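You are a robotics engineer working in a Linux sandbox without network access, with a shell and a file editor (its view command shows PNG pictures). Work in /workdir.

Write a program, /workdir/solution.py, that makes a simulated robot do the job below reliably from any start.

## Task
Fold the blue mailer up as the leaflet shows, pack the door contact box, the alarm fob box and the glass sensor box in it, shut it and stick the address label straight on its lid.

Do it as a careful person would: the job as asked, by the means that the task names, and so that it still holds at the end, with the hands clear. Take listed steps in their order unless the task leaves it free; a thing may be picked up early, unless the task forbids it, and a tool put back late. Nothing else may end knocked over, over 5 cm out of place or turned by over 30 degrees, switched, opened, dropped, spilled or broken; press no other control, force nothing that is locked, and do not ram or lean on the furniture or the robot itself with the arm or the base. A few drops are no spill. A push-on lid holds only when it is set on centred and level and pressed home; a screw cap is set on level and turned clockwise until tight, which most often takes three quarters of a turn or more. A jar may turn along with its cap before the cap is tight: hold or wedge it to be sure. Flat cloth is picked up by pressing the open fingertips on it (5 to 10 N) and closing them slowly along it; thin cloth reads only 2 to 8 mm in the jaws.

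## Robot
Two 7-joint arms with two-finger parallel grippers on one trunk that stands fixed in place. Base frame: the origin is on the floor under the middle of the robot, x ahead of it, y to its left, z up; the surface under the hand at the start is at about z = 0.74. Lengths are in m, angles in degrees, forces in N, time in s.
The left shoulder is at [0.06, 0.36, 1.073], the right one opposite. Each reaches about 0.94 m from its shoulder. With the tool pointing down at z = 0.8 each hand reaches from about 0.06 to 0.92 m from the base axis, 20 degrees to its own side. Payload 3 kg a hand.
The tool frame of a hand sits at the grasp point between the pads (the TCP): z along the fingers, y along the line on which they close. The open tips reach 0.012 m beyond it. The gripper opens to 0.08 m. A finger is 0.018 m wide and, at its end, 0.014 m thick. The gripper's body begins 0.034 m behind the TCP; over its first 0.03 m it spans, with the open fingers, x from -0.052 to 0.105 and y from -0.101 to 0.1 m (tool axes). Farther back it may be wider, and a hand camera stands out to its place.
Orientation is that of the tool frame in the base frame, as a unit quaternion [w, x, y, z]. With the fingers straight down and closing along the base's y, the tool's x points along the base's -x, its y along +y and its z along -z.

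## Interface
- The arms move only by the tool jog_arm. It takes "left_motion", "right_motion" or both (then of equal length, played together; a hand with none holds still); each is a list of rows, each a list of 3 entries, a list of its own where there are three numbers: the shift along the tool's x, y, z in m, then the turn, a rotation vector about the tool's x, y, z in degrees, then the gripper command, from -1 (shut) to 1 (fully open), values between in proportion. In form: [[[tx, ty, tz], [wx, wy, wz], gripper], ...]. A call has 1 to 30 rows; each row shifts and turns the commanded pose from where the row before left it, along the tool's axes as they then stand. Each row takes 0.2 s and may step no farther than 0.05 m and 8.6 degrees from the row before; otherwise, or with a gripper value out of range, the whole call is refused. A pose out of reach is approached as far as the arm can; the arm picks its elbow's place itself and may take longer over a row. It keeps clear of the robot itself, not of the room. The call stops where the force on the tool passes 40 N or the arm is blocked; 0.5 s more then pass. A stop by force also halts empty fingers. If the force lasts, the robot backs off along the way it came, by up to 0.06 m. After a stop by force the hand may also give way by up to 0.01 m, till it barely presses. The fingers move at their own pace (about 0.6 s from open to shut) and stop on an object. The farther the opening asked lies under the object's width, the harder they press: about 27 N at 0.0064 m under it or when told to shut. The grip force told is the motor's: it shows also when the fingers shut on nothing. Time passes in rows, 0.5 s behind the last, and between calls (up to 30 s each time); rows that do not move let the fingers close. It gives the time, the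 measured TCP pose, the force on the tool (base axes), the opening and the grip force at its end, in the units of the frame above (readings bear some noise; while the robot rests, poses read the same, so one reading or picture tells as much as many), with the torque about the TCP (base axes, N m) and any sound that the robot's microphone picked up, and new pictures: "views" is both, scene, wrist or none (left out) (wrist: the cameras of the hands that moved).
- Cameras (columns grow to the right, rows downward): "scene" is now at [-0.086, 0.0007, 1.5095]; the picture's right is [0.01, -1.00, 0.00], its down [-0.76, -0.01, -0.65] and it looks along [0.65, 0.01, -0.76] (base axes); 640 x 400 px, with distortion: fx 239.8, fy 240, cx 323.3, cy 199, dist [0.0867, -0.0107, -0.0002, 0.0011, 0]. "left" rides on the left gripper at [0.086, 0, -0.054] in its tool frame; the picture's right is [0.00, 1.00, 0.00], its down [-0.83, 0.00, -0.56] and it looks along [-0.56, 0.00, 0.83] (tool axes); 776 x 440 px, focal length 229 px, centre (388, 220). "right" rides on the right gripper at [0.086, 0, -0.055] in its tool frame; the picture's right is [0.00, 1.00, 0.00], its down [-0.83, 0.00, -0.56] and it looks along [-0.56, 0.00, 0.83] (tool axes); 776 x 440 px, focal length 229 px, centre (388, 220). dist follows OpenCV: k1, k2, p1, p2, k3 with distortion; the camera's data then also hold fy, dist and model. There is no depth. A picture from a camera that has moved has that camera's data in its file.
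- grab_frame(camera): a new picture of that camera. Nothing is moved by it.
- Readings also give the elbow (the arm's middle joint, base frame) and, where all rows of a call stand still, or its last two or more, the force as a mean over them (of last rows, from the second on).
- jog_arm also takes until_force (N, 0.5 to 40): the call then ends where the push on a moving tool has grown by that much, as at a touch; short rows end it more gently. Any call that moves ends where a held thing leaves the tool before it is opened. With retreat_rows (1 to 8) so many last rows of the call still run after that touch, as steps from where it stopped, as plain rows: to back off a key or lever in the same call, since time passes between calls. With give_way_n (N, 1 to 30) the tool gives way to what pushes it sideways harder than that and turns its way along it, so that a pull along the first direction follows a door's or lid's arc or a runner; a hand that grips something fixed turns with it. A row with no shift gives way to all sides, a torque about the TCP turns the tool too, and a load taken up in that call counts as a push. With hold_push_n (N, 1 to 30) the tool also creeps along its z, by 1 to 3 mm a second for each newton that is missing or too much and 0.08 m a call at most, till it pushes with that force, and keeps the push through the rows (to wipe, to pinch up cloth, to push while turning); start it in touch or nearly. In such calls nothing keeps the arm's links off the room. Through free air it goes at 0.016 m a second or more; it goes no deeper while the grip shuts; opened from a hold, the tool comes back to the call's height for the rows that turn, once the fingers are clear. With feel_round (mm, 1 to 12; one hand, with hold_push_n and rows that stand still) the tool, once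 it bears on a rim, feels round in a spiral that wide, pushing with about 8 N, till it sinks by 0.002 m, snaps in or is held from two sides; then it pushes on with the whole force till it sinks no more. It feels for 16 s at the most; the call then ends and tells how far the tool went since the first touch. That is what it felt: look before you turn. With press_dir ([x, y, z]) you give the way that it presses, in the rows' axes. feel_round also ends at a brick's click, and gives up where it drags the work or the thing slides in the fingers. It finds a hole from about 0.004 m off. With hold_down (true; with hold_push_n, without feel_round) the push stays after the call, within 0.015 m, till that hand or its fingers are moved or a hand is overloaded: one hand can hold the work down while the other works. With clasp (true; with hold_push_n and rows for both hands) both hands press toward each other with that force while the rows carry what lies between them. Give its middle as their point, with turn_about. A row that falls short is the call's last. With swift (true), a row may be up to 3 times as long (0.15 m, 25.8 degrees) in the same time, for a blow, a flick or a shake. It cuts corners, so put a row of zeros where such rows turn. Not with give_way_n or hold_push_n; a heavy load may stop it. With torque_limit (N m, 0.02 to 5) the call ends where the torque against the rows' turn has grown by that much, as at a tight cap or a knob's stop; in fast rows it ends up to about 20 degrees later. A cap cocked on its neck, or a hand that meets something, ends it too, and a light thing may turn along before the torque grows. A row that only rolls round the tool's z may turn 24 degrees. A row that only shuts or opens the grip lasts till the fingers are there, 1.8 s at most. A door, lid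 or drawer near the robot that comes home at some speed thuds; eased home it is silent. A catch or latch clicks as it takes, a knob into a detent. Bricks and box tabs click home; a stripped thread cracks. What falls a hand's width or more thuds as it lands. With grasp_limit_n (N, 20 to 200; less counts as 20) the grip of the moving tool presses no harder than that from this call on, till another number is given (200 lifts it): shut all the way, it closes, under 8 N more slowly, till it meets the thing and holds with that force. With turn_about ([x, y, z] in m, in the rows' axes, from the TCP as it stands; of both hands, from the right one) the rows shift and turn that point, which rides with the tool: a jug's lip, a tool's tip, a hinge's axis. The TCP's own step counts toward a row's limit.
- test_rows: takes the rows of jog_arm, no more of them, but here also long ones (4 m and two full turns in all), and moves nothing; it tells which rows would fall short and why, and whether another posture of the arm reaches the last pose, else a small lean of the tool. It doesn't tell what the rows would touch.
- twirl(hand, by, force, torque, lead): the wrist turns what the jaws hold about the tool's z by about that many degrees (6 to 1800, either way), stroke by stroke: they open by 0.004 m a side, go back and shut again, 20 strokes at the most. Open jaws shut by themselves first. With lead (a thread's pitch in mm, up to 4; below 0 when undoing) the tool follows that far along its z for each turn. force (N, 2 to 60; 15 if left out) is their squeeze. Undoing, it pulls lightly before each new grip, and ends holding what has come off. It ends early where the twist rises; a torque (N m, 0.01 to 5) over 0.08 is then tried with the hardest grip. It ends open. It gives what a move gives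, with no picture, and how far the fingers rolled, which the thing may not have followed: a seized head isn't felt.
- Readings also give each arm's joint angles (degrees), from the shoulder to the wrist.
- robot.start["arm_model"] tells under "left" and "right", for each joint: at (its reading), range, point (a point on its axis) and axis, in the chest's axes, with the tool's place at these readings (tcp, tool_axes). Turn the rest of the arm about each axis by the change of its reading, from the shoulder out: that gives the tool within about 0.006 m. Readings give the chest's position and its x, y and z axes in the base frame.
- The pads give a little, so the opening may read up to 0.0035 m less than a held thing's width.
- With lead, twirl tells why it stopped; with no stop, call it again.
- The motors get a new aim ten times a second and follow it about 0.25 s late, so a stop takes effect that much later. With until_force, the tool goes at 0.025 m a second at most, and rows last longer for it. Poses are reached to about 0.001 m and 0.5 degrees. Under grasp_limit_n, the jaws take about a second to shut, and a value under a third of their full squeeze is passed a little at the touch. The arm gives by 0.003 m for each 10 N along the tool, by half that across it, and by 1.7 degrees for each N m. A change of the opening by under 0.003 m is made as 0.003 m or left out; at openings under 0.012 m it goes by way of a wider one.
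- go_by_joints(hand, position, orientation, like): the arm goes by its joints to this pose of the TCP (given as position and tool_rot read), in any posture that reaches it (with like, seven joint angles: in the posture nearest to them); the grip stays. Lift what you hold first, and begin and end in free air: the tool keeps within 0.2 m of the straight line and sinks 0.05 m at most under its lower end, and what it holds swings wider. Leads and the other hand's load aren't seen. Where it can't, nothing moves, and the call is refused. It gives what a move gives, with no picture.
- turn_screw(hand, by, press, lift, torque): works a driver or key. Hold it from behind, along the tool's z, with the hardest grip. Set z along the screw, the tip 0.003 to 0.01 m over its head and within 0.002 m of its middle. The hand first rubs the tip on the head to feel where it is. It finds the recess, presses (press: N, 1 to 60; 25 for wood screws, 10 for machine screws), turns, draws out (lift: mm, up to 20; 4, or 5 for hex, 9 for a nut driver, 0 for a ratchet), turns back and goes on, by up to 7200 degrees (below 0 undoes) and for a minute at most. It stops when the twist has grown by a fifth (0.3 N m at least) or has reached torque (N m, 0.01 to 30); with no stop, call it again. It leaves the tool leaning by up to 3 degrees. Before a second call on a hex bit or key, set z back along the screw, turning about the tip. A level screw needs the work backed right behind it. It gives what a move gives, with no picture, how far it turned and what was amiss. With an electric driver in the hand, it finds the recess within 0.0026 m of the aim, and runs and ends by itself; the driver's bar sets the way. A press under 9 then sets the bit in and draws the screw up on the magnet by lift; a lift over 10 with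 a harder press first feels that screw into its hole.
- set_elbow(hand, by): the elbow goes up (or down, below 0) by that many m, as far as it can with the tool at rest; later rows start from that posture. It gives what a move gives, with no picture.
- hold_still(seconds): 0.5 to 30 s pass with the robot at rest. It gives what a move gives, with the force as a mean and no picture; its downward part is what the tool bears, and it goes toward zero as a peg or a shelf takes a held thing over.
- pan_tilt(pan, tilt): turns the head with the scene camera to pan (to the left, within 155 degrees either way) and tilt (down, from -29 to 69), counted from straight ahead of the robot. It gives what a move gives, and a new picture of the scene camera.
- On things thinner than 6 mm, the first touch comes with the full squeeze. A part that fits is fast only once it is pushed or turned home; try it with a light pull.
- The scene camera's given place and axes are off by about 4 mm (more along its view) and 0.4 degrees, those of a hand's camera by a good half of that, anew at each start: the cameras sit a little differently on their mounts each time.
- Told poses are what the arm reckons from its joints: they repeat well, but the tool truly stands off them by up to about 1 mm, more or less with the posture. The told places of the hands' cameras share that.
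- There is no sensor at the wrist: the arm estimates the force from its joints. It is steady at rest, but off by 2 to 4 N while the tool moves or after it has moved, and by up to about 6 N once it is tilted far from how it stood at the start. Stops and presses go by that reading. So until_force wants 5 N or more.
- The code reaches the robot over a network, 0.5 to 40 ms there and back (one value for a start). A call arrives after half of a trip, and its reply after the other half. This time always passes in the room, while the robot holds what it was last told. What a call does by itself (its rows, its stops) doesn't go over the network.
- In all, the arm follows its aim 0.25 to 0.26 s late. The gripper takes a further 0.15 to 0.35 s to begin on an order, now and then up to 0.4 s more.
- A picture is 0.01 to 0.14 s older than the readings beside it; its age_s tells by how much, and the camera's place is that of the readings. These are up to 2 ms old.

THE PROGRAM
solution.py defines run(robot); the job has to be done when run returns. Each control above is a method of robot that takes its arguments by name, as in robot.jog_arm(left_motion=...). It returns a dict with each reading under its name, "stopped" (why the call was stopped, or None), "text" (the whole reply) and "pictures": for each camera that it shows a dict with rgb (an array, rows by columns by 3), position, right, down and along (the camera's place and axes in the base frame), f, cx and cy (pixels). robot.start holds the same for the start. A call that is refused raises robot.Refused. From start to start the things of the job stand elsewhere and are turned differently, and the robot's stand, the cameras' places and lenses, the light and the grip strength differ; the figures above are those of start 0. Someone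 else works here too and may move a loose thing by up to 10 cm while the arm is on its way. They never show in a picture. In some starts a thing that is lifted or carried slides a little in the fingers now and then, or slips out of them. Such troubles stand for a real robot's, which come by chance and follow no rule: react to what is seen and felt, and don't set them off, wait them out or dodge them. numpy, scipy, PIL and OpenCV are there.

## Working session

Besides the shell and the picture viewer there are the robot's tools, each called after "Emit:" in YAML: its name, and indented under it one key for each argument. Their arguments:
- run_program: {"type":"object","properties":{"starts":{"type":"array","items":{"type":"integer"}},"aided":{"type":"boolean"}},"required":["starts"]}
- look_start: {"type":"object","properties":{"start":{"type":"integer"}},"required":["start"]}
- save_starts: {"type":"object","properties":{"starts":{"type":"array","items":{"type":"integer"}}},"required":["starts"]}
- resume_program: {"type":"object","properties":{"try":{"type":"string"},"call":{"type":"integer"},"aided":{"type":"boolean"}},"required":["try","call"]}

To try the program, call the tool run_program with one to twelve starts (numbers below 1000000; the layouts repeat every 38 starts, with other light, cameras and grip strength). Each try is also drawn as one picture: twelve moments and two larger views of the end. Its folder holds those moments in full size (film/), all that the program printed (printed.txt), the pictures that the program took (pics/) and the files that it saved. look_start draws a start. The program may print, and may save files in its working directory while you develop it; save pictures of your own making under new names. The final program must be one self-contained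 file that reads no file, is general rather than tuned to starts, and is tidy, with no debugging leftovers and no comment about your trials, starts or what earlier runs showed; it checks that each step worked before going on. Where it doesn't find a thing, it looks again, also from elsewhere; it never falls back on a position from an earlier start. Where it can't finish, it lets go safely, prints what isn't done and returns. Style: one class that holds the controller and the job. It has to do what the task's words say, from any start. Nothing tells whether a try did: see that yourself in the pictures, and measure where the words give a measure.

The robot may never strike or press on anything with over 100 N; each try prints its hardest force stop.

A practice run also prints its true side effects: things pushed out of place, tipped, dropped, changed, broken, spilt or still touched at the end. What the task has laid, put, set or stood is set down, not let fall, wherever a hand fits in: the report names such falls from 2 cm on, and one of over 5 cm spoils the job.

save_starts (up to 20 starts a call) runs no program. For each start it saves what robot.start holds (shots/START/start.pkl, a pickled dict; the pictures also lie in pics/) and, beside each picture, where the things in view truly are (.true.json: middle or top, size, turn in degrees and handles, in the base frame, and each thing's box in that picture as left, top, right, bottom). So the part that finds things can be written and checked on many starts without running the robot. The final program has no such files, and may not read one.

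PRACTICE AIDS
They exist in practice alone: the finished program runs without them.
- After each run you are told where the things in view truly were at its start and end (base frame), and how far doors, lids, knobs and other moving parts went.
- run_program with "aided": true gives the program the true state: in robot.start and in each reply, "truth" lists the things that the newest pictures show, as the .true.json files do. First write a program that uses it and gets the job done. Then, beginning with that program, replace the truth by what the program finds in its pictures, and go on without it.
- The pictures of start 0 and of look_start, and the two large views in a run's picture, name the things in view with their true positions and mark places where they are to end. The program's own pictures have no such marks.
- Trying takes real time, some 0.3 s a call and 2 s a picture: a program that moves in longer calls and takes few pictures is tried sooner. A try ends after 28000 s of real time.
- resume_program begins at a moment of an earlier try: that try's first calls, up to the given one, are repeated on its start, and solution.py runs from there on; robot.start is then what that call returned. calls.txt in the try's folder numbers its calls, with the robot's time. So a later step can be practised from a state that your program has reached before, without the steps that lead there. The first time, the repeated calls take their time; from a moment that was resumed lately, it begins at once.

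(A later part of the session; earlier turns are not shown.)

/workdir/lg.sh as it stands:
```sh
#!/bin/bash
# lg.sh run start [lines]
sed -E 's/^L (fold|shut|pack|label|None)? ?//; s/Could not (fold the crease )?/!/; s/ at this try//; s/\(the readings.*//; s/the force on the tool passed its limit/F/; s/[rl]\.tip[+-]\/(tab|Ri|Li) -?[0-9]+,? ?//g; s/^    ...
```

```bash
cd /workdir && for s in 88 96 90 100; do echo "=== $s"; ./lg.sh 072 $s 45; done
```

```text
=== 88
survey c6 [469 -72 -90] 237 e[-1 1 -0.2] tray[1.8 -1.9 -0.6] lab[1.6 -1.8 0.5]
c29 0.98 e[-2.2 0.4 -0.5] F88/85 Rf-15/-13 Lf-9/-13
make_room c38 0.96 e[-2.6 0.9 0.3] F84/76 at[422 -20 -94]
make_room c47 1.00 e[-2.1 0.8 -0.2] at[446 -51 -90]
c94 0.96 e[-0.2 0.7 -0.4] B82/28 L-19/-17 Rb-13/-10 Rw-1/1 Lb-5/-10 Lw-6/-4
c104 0.98 e[-0.8 1.2 -0.2] B63/63 Lb88/87
c113 0.99 e[-0.3 1.6 0.2] F74/74 Lf88/89
c119 0.98 e[-0.6 1.6 0.2] F84/85
c126 0.99 e[-1 1.4 0.2] B81/81
> 159 [('latch', 976)] heard: click, click
c166 0.98 e[-1.1 1.6 0.4] F87/88 B88/88 Lo88/90 Lt80/80 Li100/99 Lf90/90 Lb90/90
make_room c178 0.98 e[-1.2 1.6 -0.2] at[447 82 -90]
c192 1.00 e[-1.8 -0.2 0.1] B88/90 Rb88/86 Lt80/90 Li100/91
c202 1.00 e[-2.9 1.3 -0.3] F88/90 Rf88/87 Lt80/90 Li100/90
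> 234 [('latch', 976)] heard: click, click
c240 1.00 e[-4.6 0.9 0.3] F88/90 B88/90 Ro87/90 Rt80/79 Ri100/100 Rf90/90 Rb90/90 Lt80/90 Li100/89
c245 0.96 e[-2.3 1.3 -0.3] Lt80/90 Li100/89
A door c249 [515 311 -86] e[2 -1.3 -0.5]
!pack the door contact box: a finger has met something
at c251 [Rb90 L-19 B90 Ro90 Rt79 Ri100 Li89 Lt90 Lo90 Rf90 Lb90 Lf90 F90 Lw-4] M[-33.6 -2.8 -21.3] l[0.1 -5.7 22.3] f[0 -2 2] w57 r[-370.9 -91.8 295.4] f[0 1 -1] w80
   ~ l.body/Lw -7 l[2,22,3,145,-6,14,15] r[56,-16,-23,143,23,40,-73]
TROUBLE the mailer is not in sight [101, 5, 999, 708, 48, 687]
at c258 [] M[-33.6 -2.8 -21.3] l[-65.1 -68.2 298.9] f[0 -1 0] w79 r[-371 -91.7 295.4] f[0 1 -2] w80
   ~  l[21,-25,-13,150,24,54,-96] r[56,-16,-23,143,23,40,-73]
=== 96
   ~ l.tip+/Lo -0, l.tip+/Lt 3, l[56,19,-12,142,40,16,5] r[-2,21,15,151,-55,21,-23]
c223 0.97 e[0.8 -0.6 0] F83/84 B77/77 Lo49/51 Lt65/1 Li3/68 Lf88/91 Lb88/91
!outer-: stopped in row 17 (left hand): F at 47 N 
at c232 [] M[-1.4 -1.4 0] l[71.5 1.5 56.9] f[1 -1 1] w40 r[-225.5 0.5 5.8] f[-1 0 -2] w51
   ~ l.tip+/Lo -0, l.tip+/Lt 4, l[55,19,-11,142,39,16,5] r[-4,21,16,151,-56,21,-22]
c241 0.99 e[0.5 -0.3 -0.3] F83/83 B76/76 Lo50/52 Lt66/2 Li-2/69 Lf88/91 Lb89/91
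> 295 [('latch', 976)] heard: click, click
c302 0.90 e[0.9 -0.2 -0.1] F91/88 B86/88 Lo85/90 Lt66/79 Li-1/100 Lf88/90 Lb88/90
make_room c314 0.98 e[1 -0.6 -0.3] at[436 118 -90]
c328 0.95 e[0.2 -0.9 -0.3] B88/88 Rb88/83 Lt80/94 Li100/86
c337 1.00 e[-0.7 -0.2 -0.3] F88/90 Rf88/87 Lt80/94 Li100/86
> 374 [('latch', 976)] heard: click, click
c381 1.00 e[-0.2 -0.4 -0.1] F88/90 B88/89 Ro87/90 Rt80/79 Ri100/100 Rf90/90 Rb90/90 Lt80/94 Li100/86
c386 0.97 e[0.8 -0.4 0.3] Lt80/94 Li100/86
A door c390 [527 358 -76] e[-0.7 0.4 -0]
put c396 0.82 e[-1.2 -0.6 -0.1] Lt80/94 Li100/86
c403 0.95 e[1 -0.6 0.2] Lt80/94 Li100/86
A alarm c407 [503 433 -73] e[-0.5 1.1 0.1]
put c413 0.93 e[-0.4 -0.5 -0.3] Lt80/94 Li100/86
c420 0.91 e[1.4 -0.3 0] Lt80/94 Li100/86
A glass c424 [480 508 -70] e[-0.1 1 0.3]
put c430 0.83 e[-0.2 0.1 -0.4] Lt80/94 Li100/86
c437 0.97 e[1.1 -0.6 0.2] Lt80/94 Li100/86
!wing+: stopped in row 4 (left hand): F at 42 N 
at c441 [Ro90 Rb90 Rt79 Ri100 B90 Rf90 Li86 Lf90 Lo90 Lt94 F91 Lb90 L-21 Lw-1] M[1.1 -0.6 0.2] r[148.1 -3.6 299.2] f[0 0 -1] w80 l[-33.1 -25.1 71.7] f[-1 -2 2] w51
   ~ l.body/L -1, l.tip-/F -1 l[26,9,4,154,0,18,-57] r[29,-13,7,140,34,42,-77]
c446 0.95 e[0.7 -0.4 0.1] L-19/-21 Rw4/0 Lt80/94 Li100/86
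c463 0.90 e[0.3 -1.6 -0.1] L-20/-22 Rw91/88 Lt80/93 Li100/86
c480 0.91 e[0.7 -1 -0.1] L-20/-23 Lt80/93 Li100/86 Lw92/88
c495 0.91 e[0.5 -1.5 0.1] L-27/-30 T58/55 Rt80/94 Ri100/86 Lt80/93 Li100/86 Lw94/88
tuck:1123 c497 [Rt94 Ri86 Rw88 L-30 T55 Lw88] M[1.5 -1.6 0.1] l[24.4 143 197] f[2 0 2] w55 r[-80.8 -40 79] f[-4 -6 25] w6
tuck:1124 c498 [T113] M[1.5 -1.6 0.1] l[24.4 107.8 163.5] f[2 2 6] w55 r[-80.8 -39.9 79] f[-4 -6 26] w6
tuck:1125 c499 [L26] M[1.5 -1.6 0.1] l[24 13.2 144.3] f[0 -3 2] w55 r[-80.7 -39.8 79] f[-4 -5 25] w6
tuck:1126 c500 [] M[1.5 -1.6 0.1] l[24.1 5.8 145.7] f[1 1 0] w40
tuck:1128 c505 [L63 T116] M[0.4 -4.5 0.1] l[24.2 -26.2 98.6] f[2 -2 4] w39 r[-149.7 0.3 299.9] f[1 0 -2] w80
tuck:1129 c506 [F89 T106] M[1.7 1.4 -0.9] l[24.4 -45.2 97.9] f[0 0 0] w78 r[-149.6 0.4 299.9] f[1 1 -2] w80
tuck:1130 c507 [L82 T97] M[1.7 1.4 -0.9] l[24 -52.2 77.3] f[0 -2 3] w78 r[-149.6 0.3 299.9] f[1 0 -2] w80
tuck:1131 c508 [L88 T92] M[1.7 1.4 -0.9] l[23.8 -52.7 70.6] f[0 -1 3] w78 r[-149.7 0.3 299.9] f[1 0 -2] w80
tuck:1133 c510 [] M[1.7 1.4 -0.9] l[24.4 -53 139.3] f[1 -2 -2] w78 r[-149.7 0.5 299.9] f[1 1 -1] w80
c515 0.83 e[0.8 -1.6 0.3] L98/88 T90/92 Rt80/93 Ri100/86 Lt80/93 Li100/86
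A addre c520 [562 -260 -106] e[-0.2 -0.3 0.7]
stick_label c527 1.00 e[1.6 -2.2 -0.6] L98/88 Rt80/93 Ri100/86 Lt80/93 Li100/86
c543 0.92 e[0.8 -1.1 0.2] L99/92 Rt80/93 Ri100/86 Lt80/93 Li100/86
c557 0.76 e[0.8 -1 0.4] L89/92 T90/88 Rt80/93 Ri100/86 Lt80/93 Li100/86
c559 0.92 e[0.4 -1 0.2] Rt80/93 Ri100/86 Lt80/93 Li100/86
=== 90
   ~ r.tip+/0 0, r.tip-/0 0 l[36,25,14,131,-14,26,2] r[40,60,-18,72,13,85,-10]
> 14 [('back_off', 578)] left hand out of reach, approached as far as the arm can: row 1 (row 1: the arm would meet the other arm; shor
> 15 [('park', 534)] left hand out of reach, approached as far as the arm can: row 1 (row 1: the arm would meet the other arm; shor
c21 1.00 e[1.6 -1 0.4] F-0/0 Rf1/0 Lf-1/0
> 27 [('peel', 798)] left hand out of reach, approached as far as the arm can: row 18 (row 18: the arm would meet the other arm; sh
!front: a pose is out of reach
at c27 [] M[0.9 -1.2 0.3] l[61.1 -148.1 43] f[1 0 1] w0 r[-45.3 18 8.6] f[0 -5 27] w0
   ~ r.tip+/0 1, r.tip-/0 0 l[73,30,-19,126,21,27,-23] r[40,60,-17,72,13,85,-9]
> 29 [('back_off', 578)] left hand out of reach, approached as far as the arm can: row 1 (row 1: the arm would meet the other arm; shor
> 30 [('park', 534)] left hand out of reach, approached as far as the arm can: row 1 (row 1: the arm would meet the other arm; shor
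c36 1.00 e[1.9 -1 0.3] F0/0 Rf-0/0 Lf-1/0
c59 0.97 e[1.6 -0.3 0] F89/85 Rf-16/-15 Lf-16/-15
make_room c68 0.95 e[1.1 0.3 0.3] at[467 -60 -90]
c120 0.93 e[0.9 0.1 -0.2] B78/78 L-12/-11 Rb-5/-5 Rw3/0 Lb-5/-5 Lw-4/-4
c134 0.97 e[1.7 0.3 0] B62/61 Lb88/86
c144 0.98 e[1.5 0.3 0.2] F72/72 Lf88/94
c150 0.97 e[1.3 0.4 0.2] F85/85
c156 0.94 e[1.4 0.5 0.3] B81/80
> 194 [('latch', 976)] heard: click, click
c201 0.91 e[2.6 0.5 0.3] F96/88 B88/88 Lo90/90 Lt80/79 Li100/100 Lf88/90 Lb90/90
make_room c213 0.92 e[2 0.3 -0.1] at[461 80 -90]
c234 0.94 e[0.9 1.7 -0.1] B88/87 Rb72/8 Lt80/90 Li100/89
make_room c243 0.88 e[2.3 0.3 -0] Rb72/8 Lt80/90 Li100/89 at[461 79 -90]
c263 0.84 e[2.1 -0.2 0.4] B88/91 T6/0 Rf-7/-14 Rb88/9 Lt80/93 Li100/86
c276 0.82 e[0.2 0.8 -0.1] F88/90 Rf88/90 Rb88/9 Lt80/93 Li100/86
!outer+: stopped in row 4 (right hand): F at 55 N 
at c287 [F85 Lf90 Rf90 Lo90 Lt92 B88 Rt3 Lb90 Li87 Lw-8 Ri87 Rb10 L-19 Rw-2] M[18.5 3.5 -2.1] r[134.8 -0.3 80.4] f[0 -1 -1] w30 l[-64 -26.8 42.7] f[-2 0 4] w33
   ~ l.body/F -0, l.body/B 2, l.body/L -12, l.body/Lo -1, l.body/Lt -2, l.body/Li 0, l.body/Lf 1, l.body/Lb 4, l.body/Lw -12, l.fin-/F 2, l.root-/F 1, l[34,16,-7,148,88,23,-145] r[21,21,19,136,58,17,-19]
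c295 0.88 e[1.7 -0.1 0.5] F88/87 B88/87 Ro11/1 Rt4/1 Ri5/54 Rf88/90 Rb88/10 Lt80/92 Li100/87
!outer+: stopped in row 22 (right hand): F at 46 N 
at c301 [F88 Rt1 Lw-5 Ri54 L-17] M[8.4 1 2.6] r[267.8 -0.2 6.6] f[-3 -6 12] w0 l[-76.6 -22.8 56.4] f[-1 0 3] w32
   ~ l.body/L -3, l.body/Lw -3, l.tip+/Lt 2, l.fin+/Lt -2, l.fin+/Li -2, l.tip-/Lt 4, l.fin-/F 2, l.fin-/Lt 0, l.fin-/Li 0, l[31,12,-11,152,76,27,-141] r[14,26,15,139,79,17,-51]
c309 0.82 e[2.4 -0.1 0] F88/88 B88/88 Ro-4/1 Rt-27/1 Ri96/54 Rf90/90 Rb90/10 Lt80/93 Li100/86
make_room c318 0.89 e[1.2 0.2 -0.1] Rt-29/1 Ri94/54 Rb90/9 Lt80/93 Li100/86 at[461 81 -90]
!outer+: stopped in row 24 (right hand): F at 43 N 
at c324 [F90] M[-0.1 1.4 -0.6] r[258.3 0.1 8.6] f[-2 0 0] w0 l[-80.2 -25 77.8] f[-1 1 3] w33
   ~ l.body/L 1, l.body/Lw -2, l.tip+/Lo 4, l.tip+/Lt 0, l.tip-/Lo 4, l.tip-/Lt 0, l.tip-/Lf 2, l[32,10,-6,150,72,25,-131] r[11,25,12,142,78,19,-54]
c332 0.87 e[1.8 0.4 -0.1] F88/90 B88/88 Ro0/0 Rt-18/1 Ri89/54 Rf90/90 Rb90/9 Lt80/93 Li100/86
!outer+: stopped in row 24 (right hand): F at 63 N 
at c338 [] M[0.2 1.2 -0.6] r[252 -0.2 8.9] f[-6 0 1] w9 l[-78.7 -24.3 76.4] f[-1 2 1] w33
   ~ l.body/L -0, l.body/Lw -3, l.tip+/Lt -1, l.tip-/Lt -1, l.tip-/Lf 2, l[31,10,-5,149,72,26,-131] r[14,25,10,141,80,20,-54]
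c346 0.88 e[1.4 0.5 -0.2] F88/90 B88/88 Ro-0/-0 Rt-18/1 Ri89/54 Rf90/90 Rb90/9 Lt80/93 Li100/86
TROUBLE could not fold the crease outer+ [101, 5, 790, 721, 710]
at c346 [] M[1.4 0.5 -0.2] r[148.9 -0.5 299.5] f[-2 -2 -3] w78 l[-151.1 1.2 299.3] f[-1 1 -1] w78
   ~  l[18,-22,-9,147,26,54,-96] r[24,-13,7,140,33,44,-81]
=== 100
survey c6 [392 44 -112] 236 e[0.6 1.4 0.5] tray[3.5 6.8 0.6] lab[0.4 0.2 -0.6]
c29 1.00 e[-0.1 1.7 -0] F86/85 Rf-10/-14 Lf-14/-14
make_room c38 0.98 e[0.9 0.7 -0.1] at[354 44 -90]
c85 0.94 e[1.3 0.6 0.1] B82/82 L-16/-16 Rb-15/-12 Rw-4/0 Lb-6/-12 Lw3/-4
make_room c97 0.92 e[0.3 1.2 -0.2] Rb-14/-9 at[411 57 -90]
c111 0.96 e[1.7 1.5 0] B62/63 Lb88/86
> 113 [('fold_ear', 913)] left hand out of reach, approached as far as the arm can: row 12 (row 12: joint 4 at its end (1 is at the shou
!front ear-: a pose is out of reach
at c113 [L-18 B63 Rb-9 Lw-4 Lb86 Lf-14 F72 Rf-13] M[1.7 1.5 0] l[161.5 -106.4 100.7] f[0 -1 -2] w4 r[-224.6 0.1 4.6] f[-2 -3 20] w51
   ~ l[-33,-36,71,174,90,51,-51] r[3,24,22,145,-51,26,-18]
> 115 [('back_off', 578)] left hand out of reach, approached as far as the arm can: row 1 (row 1: joint 4 at its end (1 is at the should
> 116 [('park', 534)] left hand out of reach, approached as far as the arm can: row 1 (row 1: joint 4 at its end (1 is at the should
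c122 0.97 e[0.2 1.4 -0] F72/72 Lf-14/-14
> 128 [('fold_ear', 913)] left hand out of reach, approached as far as the arm can: row 12 (row 12: joint 4 at its end (1 is at the shou
!front ear-: a pose is out of reach
at c128 [] M[1.5 0.9 -0.1] l[161.5 -104.7 103.3] f[1 -1 -1] w5 r[-224 1.1 4.8] f[-1 -3 20] w50
   ~ l[-34,-38,72,174,90,53,-52] r[2,24,22,145,-51,26,-18]
> 130 [('back_off', 578)] left hand out of reach, approached as far as the arm can: row 1 (row 1: joint 4 at its end (1 is at the should
> 131 [('park', 534)] left hand out of reach, approached as far as the arm can: row 1 (row 1: joint 4 at its end (1 is at the should
c137 0.97 e[0.1 1.6 -0] F72/72 Lf-14/-14
> 143 [('fold_ear', 913)] left hand out of reach, approached as far as the arm can: row 12 (row 12: joint 4 at its end (1 is at the shou
!front ear-: a pose is out of reach
at c143 [] M[1.3 1.2 -0] l[161.4 -105.9 100.7] f[2 0 -1] w5 r[-224.7 0.2 4.7] f[-1 -5 22] w49
   ~ l[-33,-35,71,174,90,50,-51] r[1,24,24,145,-52,27,-17]
> 145 [('back_off', 578)] left hand out of reach, approached as far as the arm can: row 1 (row 1: joint 4 at its end (1 is at the should
> 146 [('park', 534)] left hand out of reach, approached as far as the arm can: row 1 (row 1: joint 4 at its end (1 is at the should
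c152 0.97 e[-0.3 1.4 -0.1] F71/72 Lf-12/-14
> 158 [('fold_ear', 913)] left hand out of reach, approached as far as the arm can: row 12 (row 12: joint 4 at its end (1 is at the shou
!front ear-: a pose is out of reach
at c158 [] M[1.4 1.1 -0] l[161.3 -105.4 100.5] f[1 0 -1] w4 r[-224.3 1.1 4.7] f[-2 -2 20] w49
   ~ l[-32,-35,71,174,90,49,-51] r[0,25,25,145,-53,27,-17]
> 160 [('back_off', 578)] left hand out of reach, approached as far as the arm can: row 1 (row 1: joint 4 at its end (1 is at the should
> 161 [('park', 534)] left hand out of reach, approached as far as the arm can: row 1 (row 1: joint 4 at its end (1 is at the should
c167 0.98 e[-0.4 1.4 -0.1] F71/72 Lf-12/-14
TROUBLE could not fold the crease front ear- [101, 5, 786, 721, 710]
at c167 [] M[-0.4 1.4 -0.1] l[148.1 19.1 299] f[3 0 -2] w16 r[-150.5 19.9 300] f[1 1 -2] w77
   ~  l[15,-28,-2,152,30,53,-94] r[9,-21,20,146,40,48,-87]
```

```bash
cd /workdir && for s in 93 102 109 97; do echo "=== $s"; ./lg.sh 072 $s 60; done
```

```text
=== 93
survey c6 [596 -141 -111] 384 e[1.2 -0.5 -0.1] tray[-2.7 -0 0.3] lab[4 1 -1]
c28 0.99 e[1.5 -0.5 0.5] F86/83 Rf-10/-10 Lf-10/-10
make_room c38 0.98 e[1.3 -1 0.4] at[460 -100 -90]
c85 0.92 e[2.6 -1.2 -0.6] B82/79 L-16/-12 Rb-15/-5 Rw-1/0 Lb-7/-5 Lw-7/-4
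c95 0.88 e[1.7 -0.5 -0.1] B63/61 Rb-13/-5 Lb88/86
c104 0.91 e[2 -0.1 0.3] F72/72 Lf88/88
c110 0.94 e[1.1 -0.9 0.1] F84/84
c117 0.99 e[1.7 -0.7 0.2] B80/80
> 153 [('latch', 976)] heard: click, click
c159 0.98 e[1 -0 0.4] F88/88 B88/88 Lo90/90 Lt80/80 Li100/100 Lf90/90 Lb90/90
make_room c172 0.93 e[0.8 -0.6 -0.3] at[464 41 -90]
c186 0.96 e[-1.7 0.4 -0.9] B88/88 Rb88/84 Lt80/94 Li100/86
c196 0.96 e[-0.9 0 -0.6] F88/90 Rf88/87 Lt80/94 Li100/86
> 231 [('latch', 976)] heard: click, click
c238 0.88 e[-1.9 -1.5 0.2] F88/90 B88/89 Ro87/90 Rt80/80 Ri100/100 Rf90/90 Rb90/90 Lt80/94 Li100/86
c243 0.98 e[0.6 -1.4 -0.3] Lt80/94 Li100/86
A door c247 [643 243 -47] e[1.9 0.1 0.3]
put c253 1.00 e[-1.5 -0.6 -0.6] Lt80/94 Li100/86
c260 0.94 e[1.1 -0.3 0] Lt80/94 Li100/86
A alarm c264 [586 298 -44] e[1.5 -0.7 0.3]
put c270 0.96 e[-0.7 -0.3 0.1] Lt80/94 Li100/86
c277 0.93 e[1 -0.2 0] Lt80/94 Li100/86
A glass c281 [529 351 -41] e[1.7 0.4 0.4]
put c287 0.94 e[-0.8 -0.4 0.1] Lt80/94 Li100/86
c295 0.95 e[1.3 -0.2 -0] Lt80/94 Li100/86
make_room c304 0.95 e[0.4 -0.9 -0.4] Lt80/94 Li100/86 at[463 40 -90]
c321 0.95 e[0.5 -1.4 -0.7] L-16/-18 Rw93/88 Lt80/94 Li100/86
c338 0.86 e[0.8 -1.3 -0.7] L-15/-18 Lt80/94 Li100/86 Lw87/89
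c354 0.92 e[1.2 -1.8 -0.4] L-28/-30 T57/54 Rt80/94 Ri100/86 Lt80/93 Li100/86
tuck:1123 c356 [Rb90 Ro90 Rt94 B90 Ri86 Rw88 Rf90 L-30 Lf90 F91 Lo90 Lt93 Li86 Lb90 T54 Lw89] M[1.2 -1.8 -0.4] l[25.4 148.2 194.1] f[2 2 0] w58 r[-80.3 -39.6 79.1] f[-3 -3 27] w5
tuck:1124 c357 [T117] M[1.2 -1.8 -0.4] l[25.9 110.3 161.4] f[1 2 4] w55 r[-80.3 -39.5 79.1] f[-3 -3 27] w5
tuck:1125 c358 [L18 T114] M[1.2 -1.8 -0.4] l[26.1 14.3 143.7] f[0 2 4] w55 r[-80.2 -39.5 79.1] f[-3 -2 26] w5
tuck:1126 c359 [L26 T119] M[2.2 -0.8 -0.4] l[26.6 6.8 144.1] f[1 4 0] w39 r[-80.1 -39.5 79.1] f[-3 -3 27] w5
tuck:1128 c367 [B91 L64] M[0.2 0.2 -0.4] l[26 -28.6 97.2] f[1 0 4] w39 r[-150.1 -0.1 299.1] f[1 0 -1] w80
tuck:1129 c368 [L62 T106] M[0.3 6.2 -1.4] l[25.5 -47.5 96.9] f[1 2 2] w78 r[-150.1 0 299.1] f[1 0 -1] w80
tuck:1130 c369 [L82 T97] M[0.3 7.1 -1.4] l[25.2 -54.4 76.9] f[0 -1 3] w78
tuck:1131 c370 [L89 T90] M[0.3 7.1 -1.4] l[25.8 -54.6 69.9] f[1 -1 4] w77 r[-150.1 -0.1 299.1] f[1 0 -1] w80
tuck:1133 c372 [] M[0.3 7.1 -1.4] l[25.2 -55.1 138.5] f[1 2 0] w78 r[-150.1 0 299] f[1 0 -1] w80
c377 0.77 e[0.4 -0.8 -0.7] L97/89 T90/90 Rt80/93 Ri100/86 Lt80/93 Li100/86
A addre c382 [645 -490 -83] e[-0.7 -2.2 0.2]
stick_label c389 0.97 e[0.8 -2 -0.9] L98/89 Rt80/93 Ri100/86 Lt80/93 Li100/86
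c405 0.91 e[0.5 -1.7 -0.5] L99/92 Rt80/93 Ri100/86 Lt80/93 Li100/86
c419 0.84 e[-0.1 -1.1 -1.1] L98/92 T90/88 Rt80/93 Ri100/86 Lt80/93 Li100/86
c421 0.85 e[0.6 -1.7 -0.7] L99/92 Rt80/93 Ri100/86 Lt80/93 Li100/86
=== 102
c30 0.99 e[-0.3 -0.1 -0.2] F84/83 Rf-11/-9 Lf-11/-9
make_room c41 1.00 e[-1.1 1.1 -0.1] at[388 -30 -90]
!back: stopped in row 3 (right hand): F at 40 N 
at c64 [B38 Lf-9 L4 F83 Lw41 Rf-9] M[-3.7 0.8 -1.3] l[111.1 151.3 120.1] f[-1 -2 -1] w3 r[-17.1 5.4 6.9] f[3 0 4] w10
   ~ l.tip+/Lw -4, l.fin+/Lw 2, l.tip-/Lw 4, r.tip+/0 2, r.tip-/0 2 l[-36,36,64,134,74,8,-83] r[17,29,21,136,-5,27,42]
c73 0.85 e[-1.3 -0.3 -0.2] F88/82 B5/10 L-7/-1 Rb-3/0 Rw-4/0 Lb-1/0 Lw27/31
c115 0.90 e[1 -0.1 -0.1] F89/82 B83/82 L-19/-17 Rb-15/-11 Rw-3/0 Lb-13/-11 Lw-4/-4
make_room c127 0.90 e[-1.4 0.6 0] at[475 -48 -90]
c141 0.94 e[1 1.8 0.2] B63/63 Lb88/88
c151 0.99 e[1 0.9 -0.1] F71/71 Lf88/92
c157 0.97 e[1.1 1.2 0] F83/83
c163 1.00 e[1 1.4 -0] B79/79
> 201 [('latch', 976)] heard: click, click
c208 0.98 e[0.7 0.4 -0] F87/88 B88/88 Lo97/90 Lt80/85 Li100/94 Lf90/90 Lb90/90
make_room c220 0.90 e[0.1 1.2 -0.2] Lt80/85 Li100/94 at[463 80 -90]
c234 1.00 e[-1.9 0.6 -0.4] B88/88 Rb88/87 Lt80/86 Li100/94
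c243 1.00 e[-1.9 0.9 -0.3] F88/90 Rf88/85 Lt80/86 Li100/94
> 280 [('latch', 976)] heard: click, click
c287 1.00 e[-2.5 1.4 -0.4] F88/90 B88/89 Ro87/90 Rt80/79 Ri100/100 Rf90/90 Rb90/90 Lt80/87 Li100/92
c292 0.99 e[-1 0.9 0] Lt80/87 Li100/92
A door c296 [549 333 -202] e[-1 1.1 -0]
put c302 0.93 e[-2.6 0.3 -0.3] Lt80/87 Li100/92
c310 0.90 e[-0.1 1.4 -0.4] Lt80/87 Li100/92
A alarm c314 [476 358 -199] e[-0.8 0.4 0.2]
put c320 0.93 e[-2.3 1.1 -0.8] Lt80/87 Li100/92
c327 0.91 e[-0.3 1.3 -0.3] Lt80/87 Li100/92
A glass c331 [401 382 -196] e[-0.7 0.9 -0.7]
put c337 0.95 e[-2.4 1.2 -0.9] Lt80/87 Li100/92
c345 0.91 e[-0.3 1.3 -0.3] Lt80/87 Li100/92
c362 0.96 e[-0.7 1 -0.7] L-22/-24 Rw96/89 Lt80/87 Li100/92
c379 0.83 e[0.2 0.8 -0.5] L-22/-24 Lt80/87 Li100/92 Lw87/88
c394 0.89 e[0.3 0.4 -0.6] L-28/-30 T58/55 Rt80/94 Ri100/86 Rw94/89 Lt80/87 Li100/92
tuck:1123 c396 [B89 Rb90 Lf90 Ro90 L-30 Rw89 Lb90 Rt94 F90 Lt87 Lo90 Li92 T55 Ri86 Lw88 Rf90] M[0.3 0.4 -0.6] l[24.9 145.5 196.7] f[-1 2 1] w58 r[-82.6 -39.9 78.9] f[-6 -3 24] w6
tuck:1124 c397 [T114] M[0.3 0.4 -0.6] l[25 109.3 162] f[0 3 6] w55 r[-82.5 -39.8 78.9] f[-6 -3 24] w6
tuck:1125 c398 [L25] M[0.3 0.4 -0.6] l[24.3 13.2 145.3] f[2 -1 4] w55
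tuck:1126 c399 [T118] M[0.3 0.4 -0.6] l[24.3 6.3 145.7] f[-1 4 1] w39 r[-82.4 -39.8 78.9] f[-6 -3 24] w6
tuck:1128 c404 [B91 L63 T116] M[-0.7 -2.6 -0.6] l[24.1 -26.9 98.4] f[0 0 5] w39 r[-150.2 -1.4 300.3] f[1 0 -2] w80
tuck:1129 c405 [L62 T106] M[-0.7 2.4 -1.6] l[23.9 -46.4 98.5] f[-1 2 2] w78 r[-150.1 -1.4 300.3] f[1 0 -2] w80
tuck:1130 c406 [L82 T97] M[-0.7 2.4 -1.6] l[23.6 -53.3 78.2] f[1 -1 6] w78 r[-150.1 -1.5 300.3] f[1 0 -2] w80
tuck:1131 c407 [L88 T92] M[-0.7 2.4 -1.6] l[23.3 -53.7 70.9] f[2 -1 5] w78 r[-150.1 -1.4 300.3] f[1 0 -2] w80
tuck:1133 c409 [] M[-0.7 2.4 -1.6] l[23.9 -53 140.9] f[-1 1 0] w78 r[-149.9 -0.6 299.8] f[-1 -1 -2] w80
c414 0.67 e[0.2 0.2 -0.2] L98/88 T90/91 Rt80/93 Ri100/86 Rw94/89 Lt80/87 Li100/93
A addre c419 [516 -409 -66] e[-2.6 2.2 0.2]
stick_label c426 0.94 e[0 -1.1 -1.3] L98/88 Rt80/93 Ri100/86 Rw94/89 Lt80/87 Li100/93
c442 0.92 e[-0.7 0.4 -0.3] L99/92 Rt80/93 Ri100/86 Rw94/89 Lt80/87 Li100/93
!stick the label on: the label is not in sight
at c450 [L92 T88] M[-0.7 0.4 -0.3] r[506.7 113.7 299.3] f[-1 -2 -1] w79 l[-149.8 0.4 299.5] f[0 -1 2] w80
   ~  l[29,-24,-21,148,21,53,-94] r[-6,-4,0,126,0,58,-6]
c453 0.89 e[-0.6 0.4 -0.1] L100/92 Rt80/93 Ri100/86 Rw94/89 Lt80/87 Li100/93
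!stick the label on: the label is not in sight
at c461 [] M[-0.6 0.4 -0.1] r[506 113 297.7] f[-1 -2 -2] w79 l[-150.1 1 299.4] f[0 -1 2] w80
   ~  l[29,-24,-21,148,21,53,-94] r[-10,-4,4,126,0,57,-6]
c464 0.85 e[-0.7 0.4 0] L101/92 Rt80/93 Ri100/86 Rw94/89 Lt80/87 Li100/93
!stick the label on: the label is not in sight
at c472 [] M[-0.7 0.4 0] r[506.8 111.8 298.2] f[-1 0 -3] w79 l[-149.9 1.1 299.5] f[1 0 2] w80
   ~  l[29,-24,-21,148,21,53,-94] r[-13,-4,7,126,1,57,-7]
c475 0.91 e[-0.7 0.1 -0.2] L101/92 Rt80/93 Ri100/86 Rw94/89 Lt80/87 Li100/93
TROUBLE could not stick the label on [101, 5, 1148, 710]
at c475 [] M[-0.7 0.1 -0.2] r[149.1 1.3 299.8] f[0 -1 -2] w79 l[-149.8 1 299.5] f[1 1 2] w80
   ~  l[29,-24,-21,148,21,53,-94] r[19,-12,13,139,35,45,-82]
=== 109
survey c6 [543 41 -57] 383 e[-0.3 -1.8 -0] tray[-5.6 -2.2 0.1] lab[0.6 -1.5 0.4]
c29 0.98 e[-0.3 -1.5 0.5] F86/84 Rf-10/-10 Lf-10/-10
make_room c38 0.97 e[1 -1 -0.1] at[467 20 -90]
c85 0.98 e[2.2 -2.1 0.2] B83/81 L-19/-16 Rb-15/-10 Rw-3/0 Lb-5/-10 Lw-6/-4
c95 0.89 e[3.2 -0.3 -0.1] B64/63 Lb51/87
c105 0.91 e[2.8 -0.1 -0.1] B63/62 Lb88/91
c115 0.91 e[2.7 -0.8 0.2] F73/73 Lf88/92
c121 0.92 e[3 -0.8 0.3] F84/84
c127 0.95 e[2.3 -0.8 0.3] B78/78
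> 192 [('latch', 976)] heard: click, click
c199 0.89 e[2.1 -1.7 -0] F97/88 B88/88 Lo89/90 Lt80/79 Li100/100 Lf87/90 Lb90/90
> 208 [('carry', 763)] heard: thud
make_room c211 0.92 e[1.8 -1.8 0.6] at[418 154 -84]
make_room c220 0.94 e[2.7 -1.3 -0.1] at[462 89 -90]
!back ear+: the mailer has moved
at c225 [F90 Rf-10 Li87 Lt93 Lb90 Lo90 Lf90 B88 Rb-9 L-21 Lw-4] M[0.3 -3.2 1.4] r[156.8 4.2 298.6] f[1 -1 1] w79 l[-69.1 -21 59.9] f[1 -1 1] w32
   ~ l.body/L -2, l.body/Lw -4, l.tip+/Lt 0, l.fin+/Lt -1, l.fin+/Li -1, l.tip-/F 2, l.tip-/Lt 1, l.fin-/F 2, l.fin-/Lt 0, l.fin-/Li 0, l.fin-/Lf 4 l[31,13,-5,148,76,25,-136] r[14,-12,17,138,36,46,-83]
c230 0.92 e[1.8 -0.6 0.2] B88/88 Rb-5/-9 Lt80/93 Li100/87
c244 1.00 e[-0.7 -1 0.2] B88/88 Rb88/86 Lt80/94 Li100/86
c253 0.97 e[-0.6 -0.4 0.2] F88/90 Rf88/86 Lt80/94 Li100/86
> 289 [('latch', 976)] heard: click, click
c296 0.93 e[-0.5 -2.5 0.3] F88/90 B88/89 Ro94/90 Rt80/79 Ri100/100 Rf90/90 Rb90/90 Lt80/94 Li100/86
c301 0.82 e[2.2 -1.2 0.4] Lt80/94 Li100/86
A door c305 [685 406 -195] e[0.1 2.7 0]
!pack the door contact box: a finger has met something
at c307 [Rf90 Ro90 Rt79 Ri100 Rb90] M[2.2 -1.2 0.4] l[1 -6.2 21.5] f[0 2 1] w55 r[-99 500 299.1] f[-1 2 1] w78
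   ~  l[-10,40,6,107,-7,33,-105] r[31,-12,2,139,32,43,-79]
c312 0.85 e[2.1 -1.3 0.4] Lt80/94 Li100/86
A door c316 [655 425 -195] e[-0.1 3.3 0.1]
!pack the door contact box: a finger has met something
at c318 [] M[2.1 -1.3 0.4] l[0.2 -5.4 21.1] f[-1 1 0] w55 r[-65.7 510.1 299.2] f[-2 2 -1] w78
   ~  l[-29,40,22,113,-26,32,-95] r[31,-12,2,139,32,43,-79]
c324 0.93 e[1.7 -1 0.2] Lt80/94 Li100/86
A door c328 [655 425 -195] e[-0.1 2.9 0]
!pack the door contact box: a finger has met something
at c330 [] M[1.7 -1 0.2] l[-0.8 -6.1 20.4] f[0 1 1] w55 r[-64.7 510.9 299.2] f[2 0 0] w78
   ~  l[-12,37,5,114,-6,30,-108] r[31,-12,2,139,32,43,-79]
c335 0.83 e[2.4 -1.2 0.4] Lt80/94 Li100/86
A door c339 [656 425 -195] e[-0.3 3 0]
!pack the door contact box: a finger has met something
at c341 [] M[2.4 -1.2 0.4] l[0.5 -5.8 20.9] f[1 1 1] w55 r[-64.9 510.7 299.2] f[2 2 -1] w78
   ~  l[-28,40,21,113,-25,32,-95] r[31,-12,2,139,32,43,-79]
c347 0.96 e[1.5 -0.9 0.2] Lt80/94 Li100/86
TROUBLE could not pack the door contact box [101, 5, 999, 710]
at c347 [] M[1.5 -0.9 0.2] l[148.9 -0.4 299.1] f[0 0 1] w79 r[-157 3.6 299.2] f[-1 0 1] w78
   ~  l[16,-22,-10,146,26,56,-100] r[31,-12,2,139,32,43,-79]
=== 97
c223 1.00 e[-3.6 -0.1 -0.1] F88/90 Rf88/88
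> 259 [('latch', 976)] heard: click, click
c266 0.95 e[-6 -0.1 0.2] F88/90 B88/89 Ro88/90 Rt80/79 Ri100/100 Rf90/90 Rb90/90 Lt80/85 Li100/94
c271 0.88 e[-1.1 0.5 -0.5] Lt80/85 Li100/94
A door c275 [488 495 -137] e[-2.3 0.7 0.3]
put c281 0.93 e[-3.3 0.2 -0.8] Lt80/85 Li100/94
c288 0.88 e[-1.5 0.6 -0.2] Lt80/85 Li100/94
A alarm c292 [433 440 -134] e[-2.2 -0.1 0.5]
put c298 0.89 e[-3.7 -0.1 -0.5] Lt80/85 Li100/94
c305 0.87 e[-1.3 0.6 -0.2] Lt80/85 Li100/94
A glass c309 [380 383 -130] e[-2 -0.5 -0.2]
put c315 0.91 e[-3.7 -0.2 -0.5] Lt80/85 Li100/94
c322 0.87 e[-1.4 0.6 -0.1] Lt80/85 Li100/94
c339 0.89 e[-2.4 0.5 -0.3] L-21/-24 Rw89/89 Lt80/85 Li100/94
c356 0.94 e[-2 0.1 -0.3] L-21/-24 Lt80/85 Li100/94 Lw87/88
c371 0.94 e[-0.3 -0.4 -0.4] L-27/-30 T58/54 Rt80/95 Ri100/85 Lt80/85 Li100/94
tuck:1123 c373 [Li94 Rb90 B90 Lt85 Rw89 L-30 Ro90 Lb90 Rt95 Lw88 Ri85 Lo90 F90 Rf90 Lf90 T54] M[-0.3 -0.4 -0.4] l[26.3 145.5 194.9] f[-1 0 3] w55 r[-69.4 -38 65.9] f[3 -3 28] w6
tuck:1124 c374 [T116] M[-0.3 -0.4 -0.4] l[26.5 109.7 161.3] f[1 0 6] w55 r[-69.5 -38 65.9] f[4 -2 27] w6
tuck:1125 c375 [L13] M[-0.3 -0.4 -0.4] l[26.2 15.8 143.4] f[2 2 4] w56
tuck:1126 c376 [Rw91 T138] M[4.6 10.3 -6.4] l[28.7 11.2 145.5] f[2 4 0] w37 r[-70.2 -39 65.7] f[1 -5 27] w6
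tuck:1126 c377 [] M[4.7 11.3 -6.4] l[27.1 9.1 147.3] f[8 10 5] w38 r[-70.9 -38.7 65.8] f[-1 -6 27] w6
tuck:1128 c381 [Rw89 L58] M[-2.6 17.7 -3.4] l[23.7 -29.9 96.6] f[1 -1 5] w39 r[-150 0.2 298.7] f[2 0 0] w80
tuck:1129 c382 [L55 T100] M[-3.3 24.6 -1.4] l[24.7 -48.8 95.2] f[2 0 2] w78 r[-149.9 0.2 298.7] f[1 0 0] w80
tuck:1130 c383 [L82 T79] M[-3.3 24.6 -1.4] l[24.3 -55.1 75.7] f[0 -1 5] w77 r[-150 0.1 298.8] f[2 0 -1] w80
tuck:1131 c384 [L85 T65] M[-3.3 24.6 -1.4] l[24.5 -55 72.4] f[3 -3 12] w77 r[-149.9 -0 298.8] f[2 0 -1] w80
tuck:1133 c386 [L52 T71] M[-3.3 24.6 -1.4] l[24.7 -55.5 137.4] f[1 0 0] w78 r[-149.9 0.3 298.7] f[2 0 0] w80
c392 0.67 e[-1.8 -1.9 0.5] L53/52 T122/71 Rt80/94 Ri100/85 Lt80/85 Li100/94
tuck:1123 c399 [Rw103 L58 T100] M[-0.2 -2 -1] l[24.6 -21 119.3] f[2 -1 1] w55 r[-83.9 -38.2 79.5] f[-6 -5 25] w5
tuck:1124 c400 [L61] M[-0.2 -5 -0] l[24 -14.6 117.4] f[2 -5 5] w56 r[-82.5 -37 79.2] f[-4 -1 26] w5
tuck:1125 c401 [Rw96 L38 T105] M[-0 -6 1] l[24.5 12.3 144.2] f[0 -3 3] w55 r[-82 -36.8 79.2] f[-3 -2 26] w5
tuck:1126 c402 [T103] M[-0 -6 1] l[24.8 3.6 145.8] f[2 0 2] w39
tuck:1128 c406 [Rw89 L70 T83] M[0.8 -18 -1] l[24 -28.6 95.5] f[1 0 1] w38 r[-149.1 0.4 299.2] f[1 0 1] w80
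tuck:1129 c407 [] M[0.8 -13 -1] l[24.9 -48.3 94.8] f[2 1 0] w78
tuck:1130 c408 [L84 T68] M[0.6 -12 -2] l[24.5 -54.8 76] f[2 1 5] w78 r[-149.1 0.5 299.2] f[1 0 1] w80
tuck:1131 c409 [L86 T53] M[0.6 -12 -2] l[24.6 -54.7 72.6] f[2 -3 14] w78 r[-149.1 0.2 299.3] f[1 0 1] w80
tuck:1133 c411 [L55 T66] M[0.6 -11 -2] l[24.7 -55 137.3] f[2 0 0] w78 r[-149.1 0.7 299] f[1 1 0] w80
c420 0.74 e[-1.8 0.2 -0.5] L57/55 T63/66 Rt80/94 Ri100/86 Lt80/85 Li100/94
tuck:1123 c426 [Rw98] M[-0.1 -1.3 -1] l[24.8 -41.2 139.9] f[2 0 0] w56 r[-86.4 -39.4 78.9] f[-6 -5 27] w7
tuck:1124 c427 [T115] M[-0.1 -1.3 -1] l[24.9 -15.4 113.9] f[0 -2 1] w56 r[-86.3 -39.3 78.9] f[-5 -4 26] w7
tuck:1125 c428 [Rw89 L30 T112] M[-0.1 -2.3 -0] l[24.8 13.7 144.3] f[1 -2 2] w56 r[-85.6 -39 78.9] f[-3 -4 25] w7
tuck:1126 c429 [] M[-0.1 -2.3 -0] l[24.7 5 145.7] f[1 -3 1] w39 r[-85.6 -38.9 78.9] f[-4 -4 27] w7
tuck:1128 c434 [L70 Rt94 T83] M[0.6 -19.4 -1] l[25.4 -28.4 95.4] f[2 2 0] w38 r[-150 0.1 298.7] f[0 0 0] w80
tuck:1129 c435 [] M[0.6 -17.4 -1] l[25.2 -46.9 95.4] f[1 1 0] w78 r[-150 0.3 298.7] f[1 0 0] w80
tuck:1130 c436 [L85 T66] M[0.6 -17.4 -1] l[24.9 -54 75.1] f[1 1 5] w78 r[-149.9 0.3 298.8] f[1 0 1] w80
tuck:1131 c437 [L86 T52] M[0.6 -17.4 -1] l[24.6 -53.2 72.8] f[1 -3 8] w77 r[-149.9 0.1 298.9] f[1 0 1] w80
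tuck:1133 c439 [L55 T66] M[0.6 -16.4 -1] l[25 -53.2 141.6] f[1 -1 0] w77 r[-149.9 0.4 298.8] f[1 0 0] w80
c445 0.78 e[-1.8 0.1 -0.2] L57/55 T63/66 Rt80/94 Ri100/86 Lt80/85 Li100/94
tuck:1123 c451 [Rw99] M[-0.7 -0.8 -0.7] l[25.5 -41.2 139.4] f[2 0 1] w55 r[-85.4 -39.4 79.7] f[-5 -5 26] w5
tuck:1124 c452 [L57 T114] M[-0.7 -1.8 -0.7] l[26.2 -15.4 112.7] f[3 -3 1] w55 r[-84.9 -39.2 79.5] f[-4 -4 25] w5
tuck:1125 c453 [Rw89 L31] M[0.3 -1.8 -0.7] l[26.5 13.5 143] f[0 -3 2] w55 r[-84.8 -39.2 79.5] f[-3 -4 25] w5
tuck:1126 c454 [T118] M[0.3 -1.8 -0.7] l[25.8 5.9 144.3] f[1 -2 2] w36 r[-84.8 -39.1 79.5] f[-3 -3 25] w5
tuck:1128 c458 [L71 T83] M[-1.1 -20.8 -0.7] l[26 -27.6 94] f[1 2 0] w38 r[-148.7 0.5 298.9] f[1 2 0] w80
tuck:1129 c459 [] M[-1 -18.8 -0.7] l[25.9 -46 93.9] f[2 1 0] w78 r[-148.6 0.4 298.9] f[1 2 0] w80
tuck:1130 c460 [L85 T66] M[-0 -17.8 -0.7] l[26 -53.3 75.1] f[2 0 5] w78 r[-148.7 0.4 299] f[1 2 0] w80
tuck:1131 c461 [T60] M[-1 -18.8 -0.7] l[25.7 -53.1 73.6] f[1 -2 6] w78 r[-148.7 0.3 299] f[0 1 0] w80
tuck:1133 c463 [L55 T66] M[-1 -17.8 -0.7] l[25.8 -52.3 141.9] f[1 1 0] w78 r[-148.6 0.5 298.9] f[1 1 0] w80
c468 0.78 e[-1.4 0.2 0.3] L57/55 T63/66 Rt80/93 Ri100/86 Lt80/85 Li100/94
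TROUBLE could not tuck the flap in [101, 5, 1057, 710]
at c468 [] M[-1.4 0.2 0.3] l[150.1 -15.6 298.7] f[2 -1 -1] w78 r[-149.2 -19.7 299.2] f[1 0 0] w80
   ~  l[-20,-23,18,146,36,63,-112] r[28,-6,8,133,32,42,-76]
```

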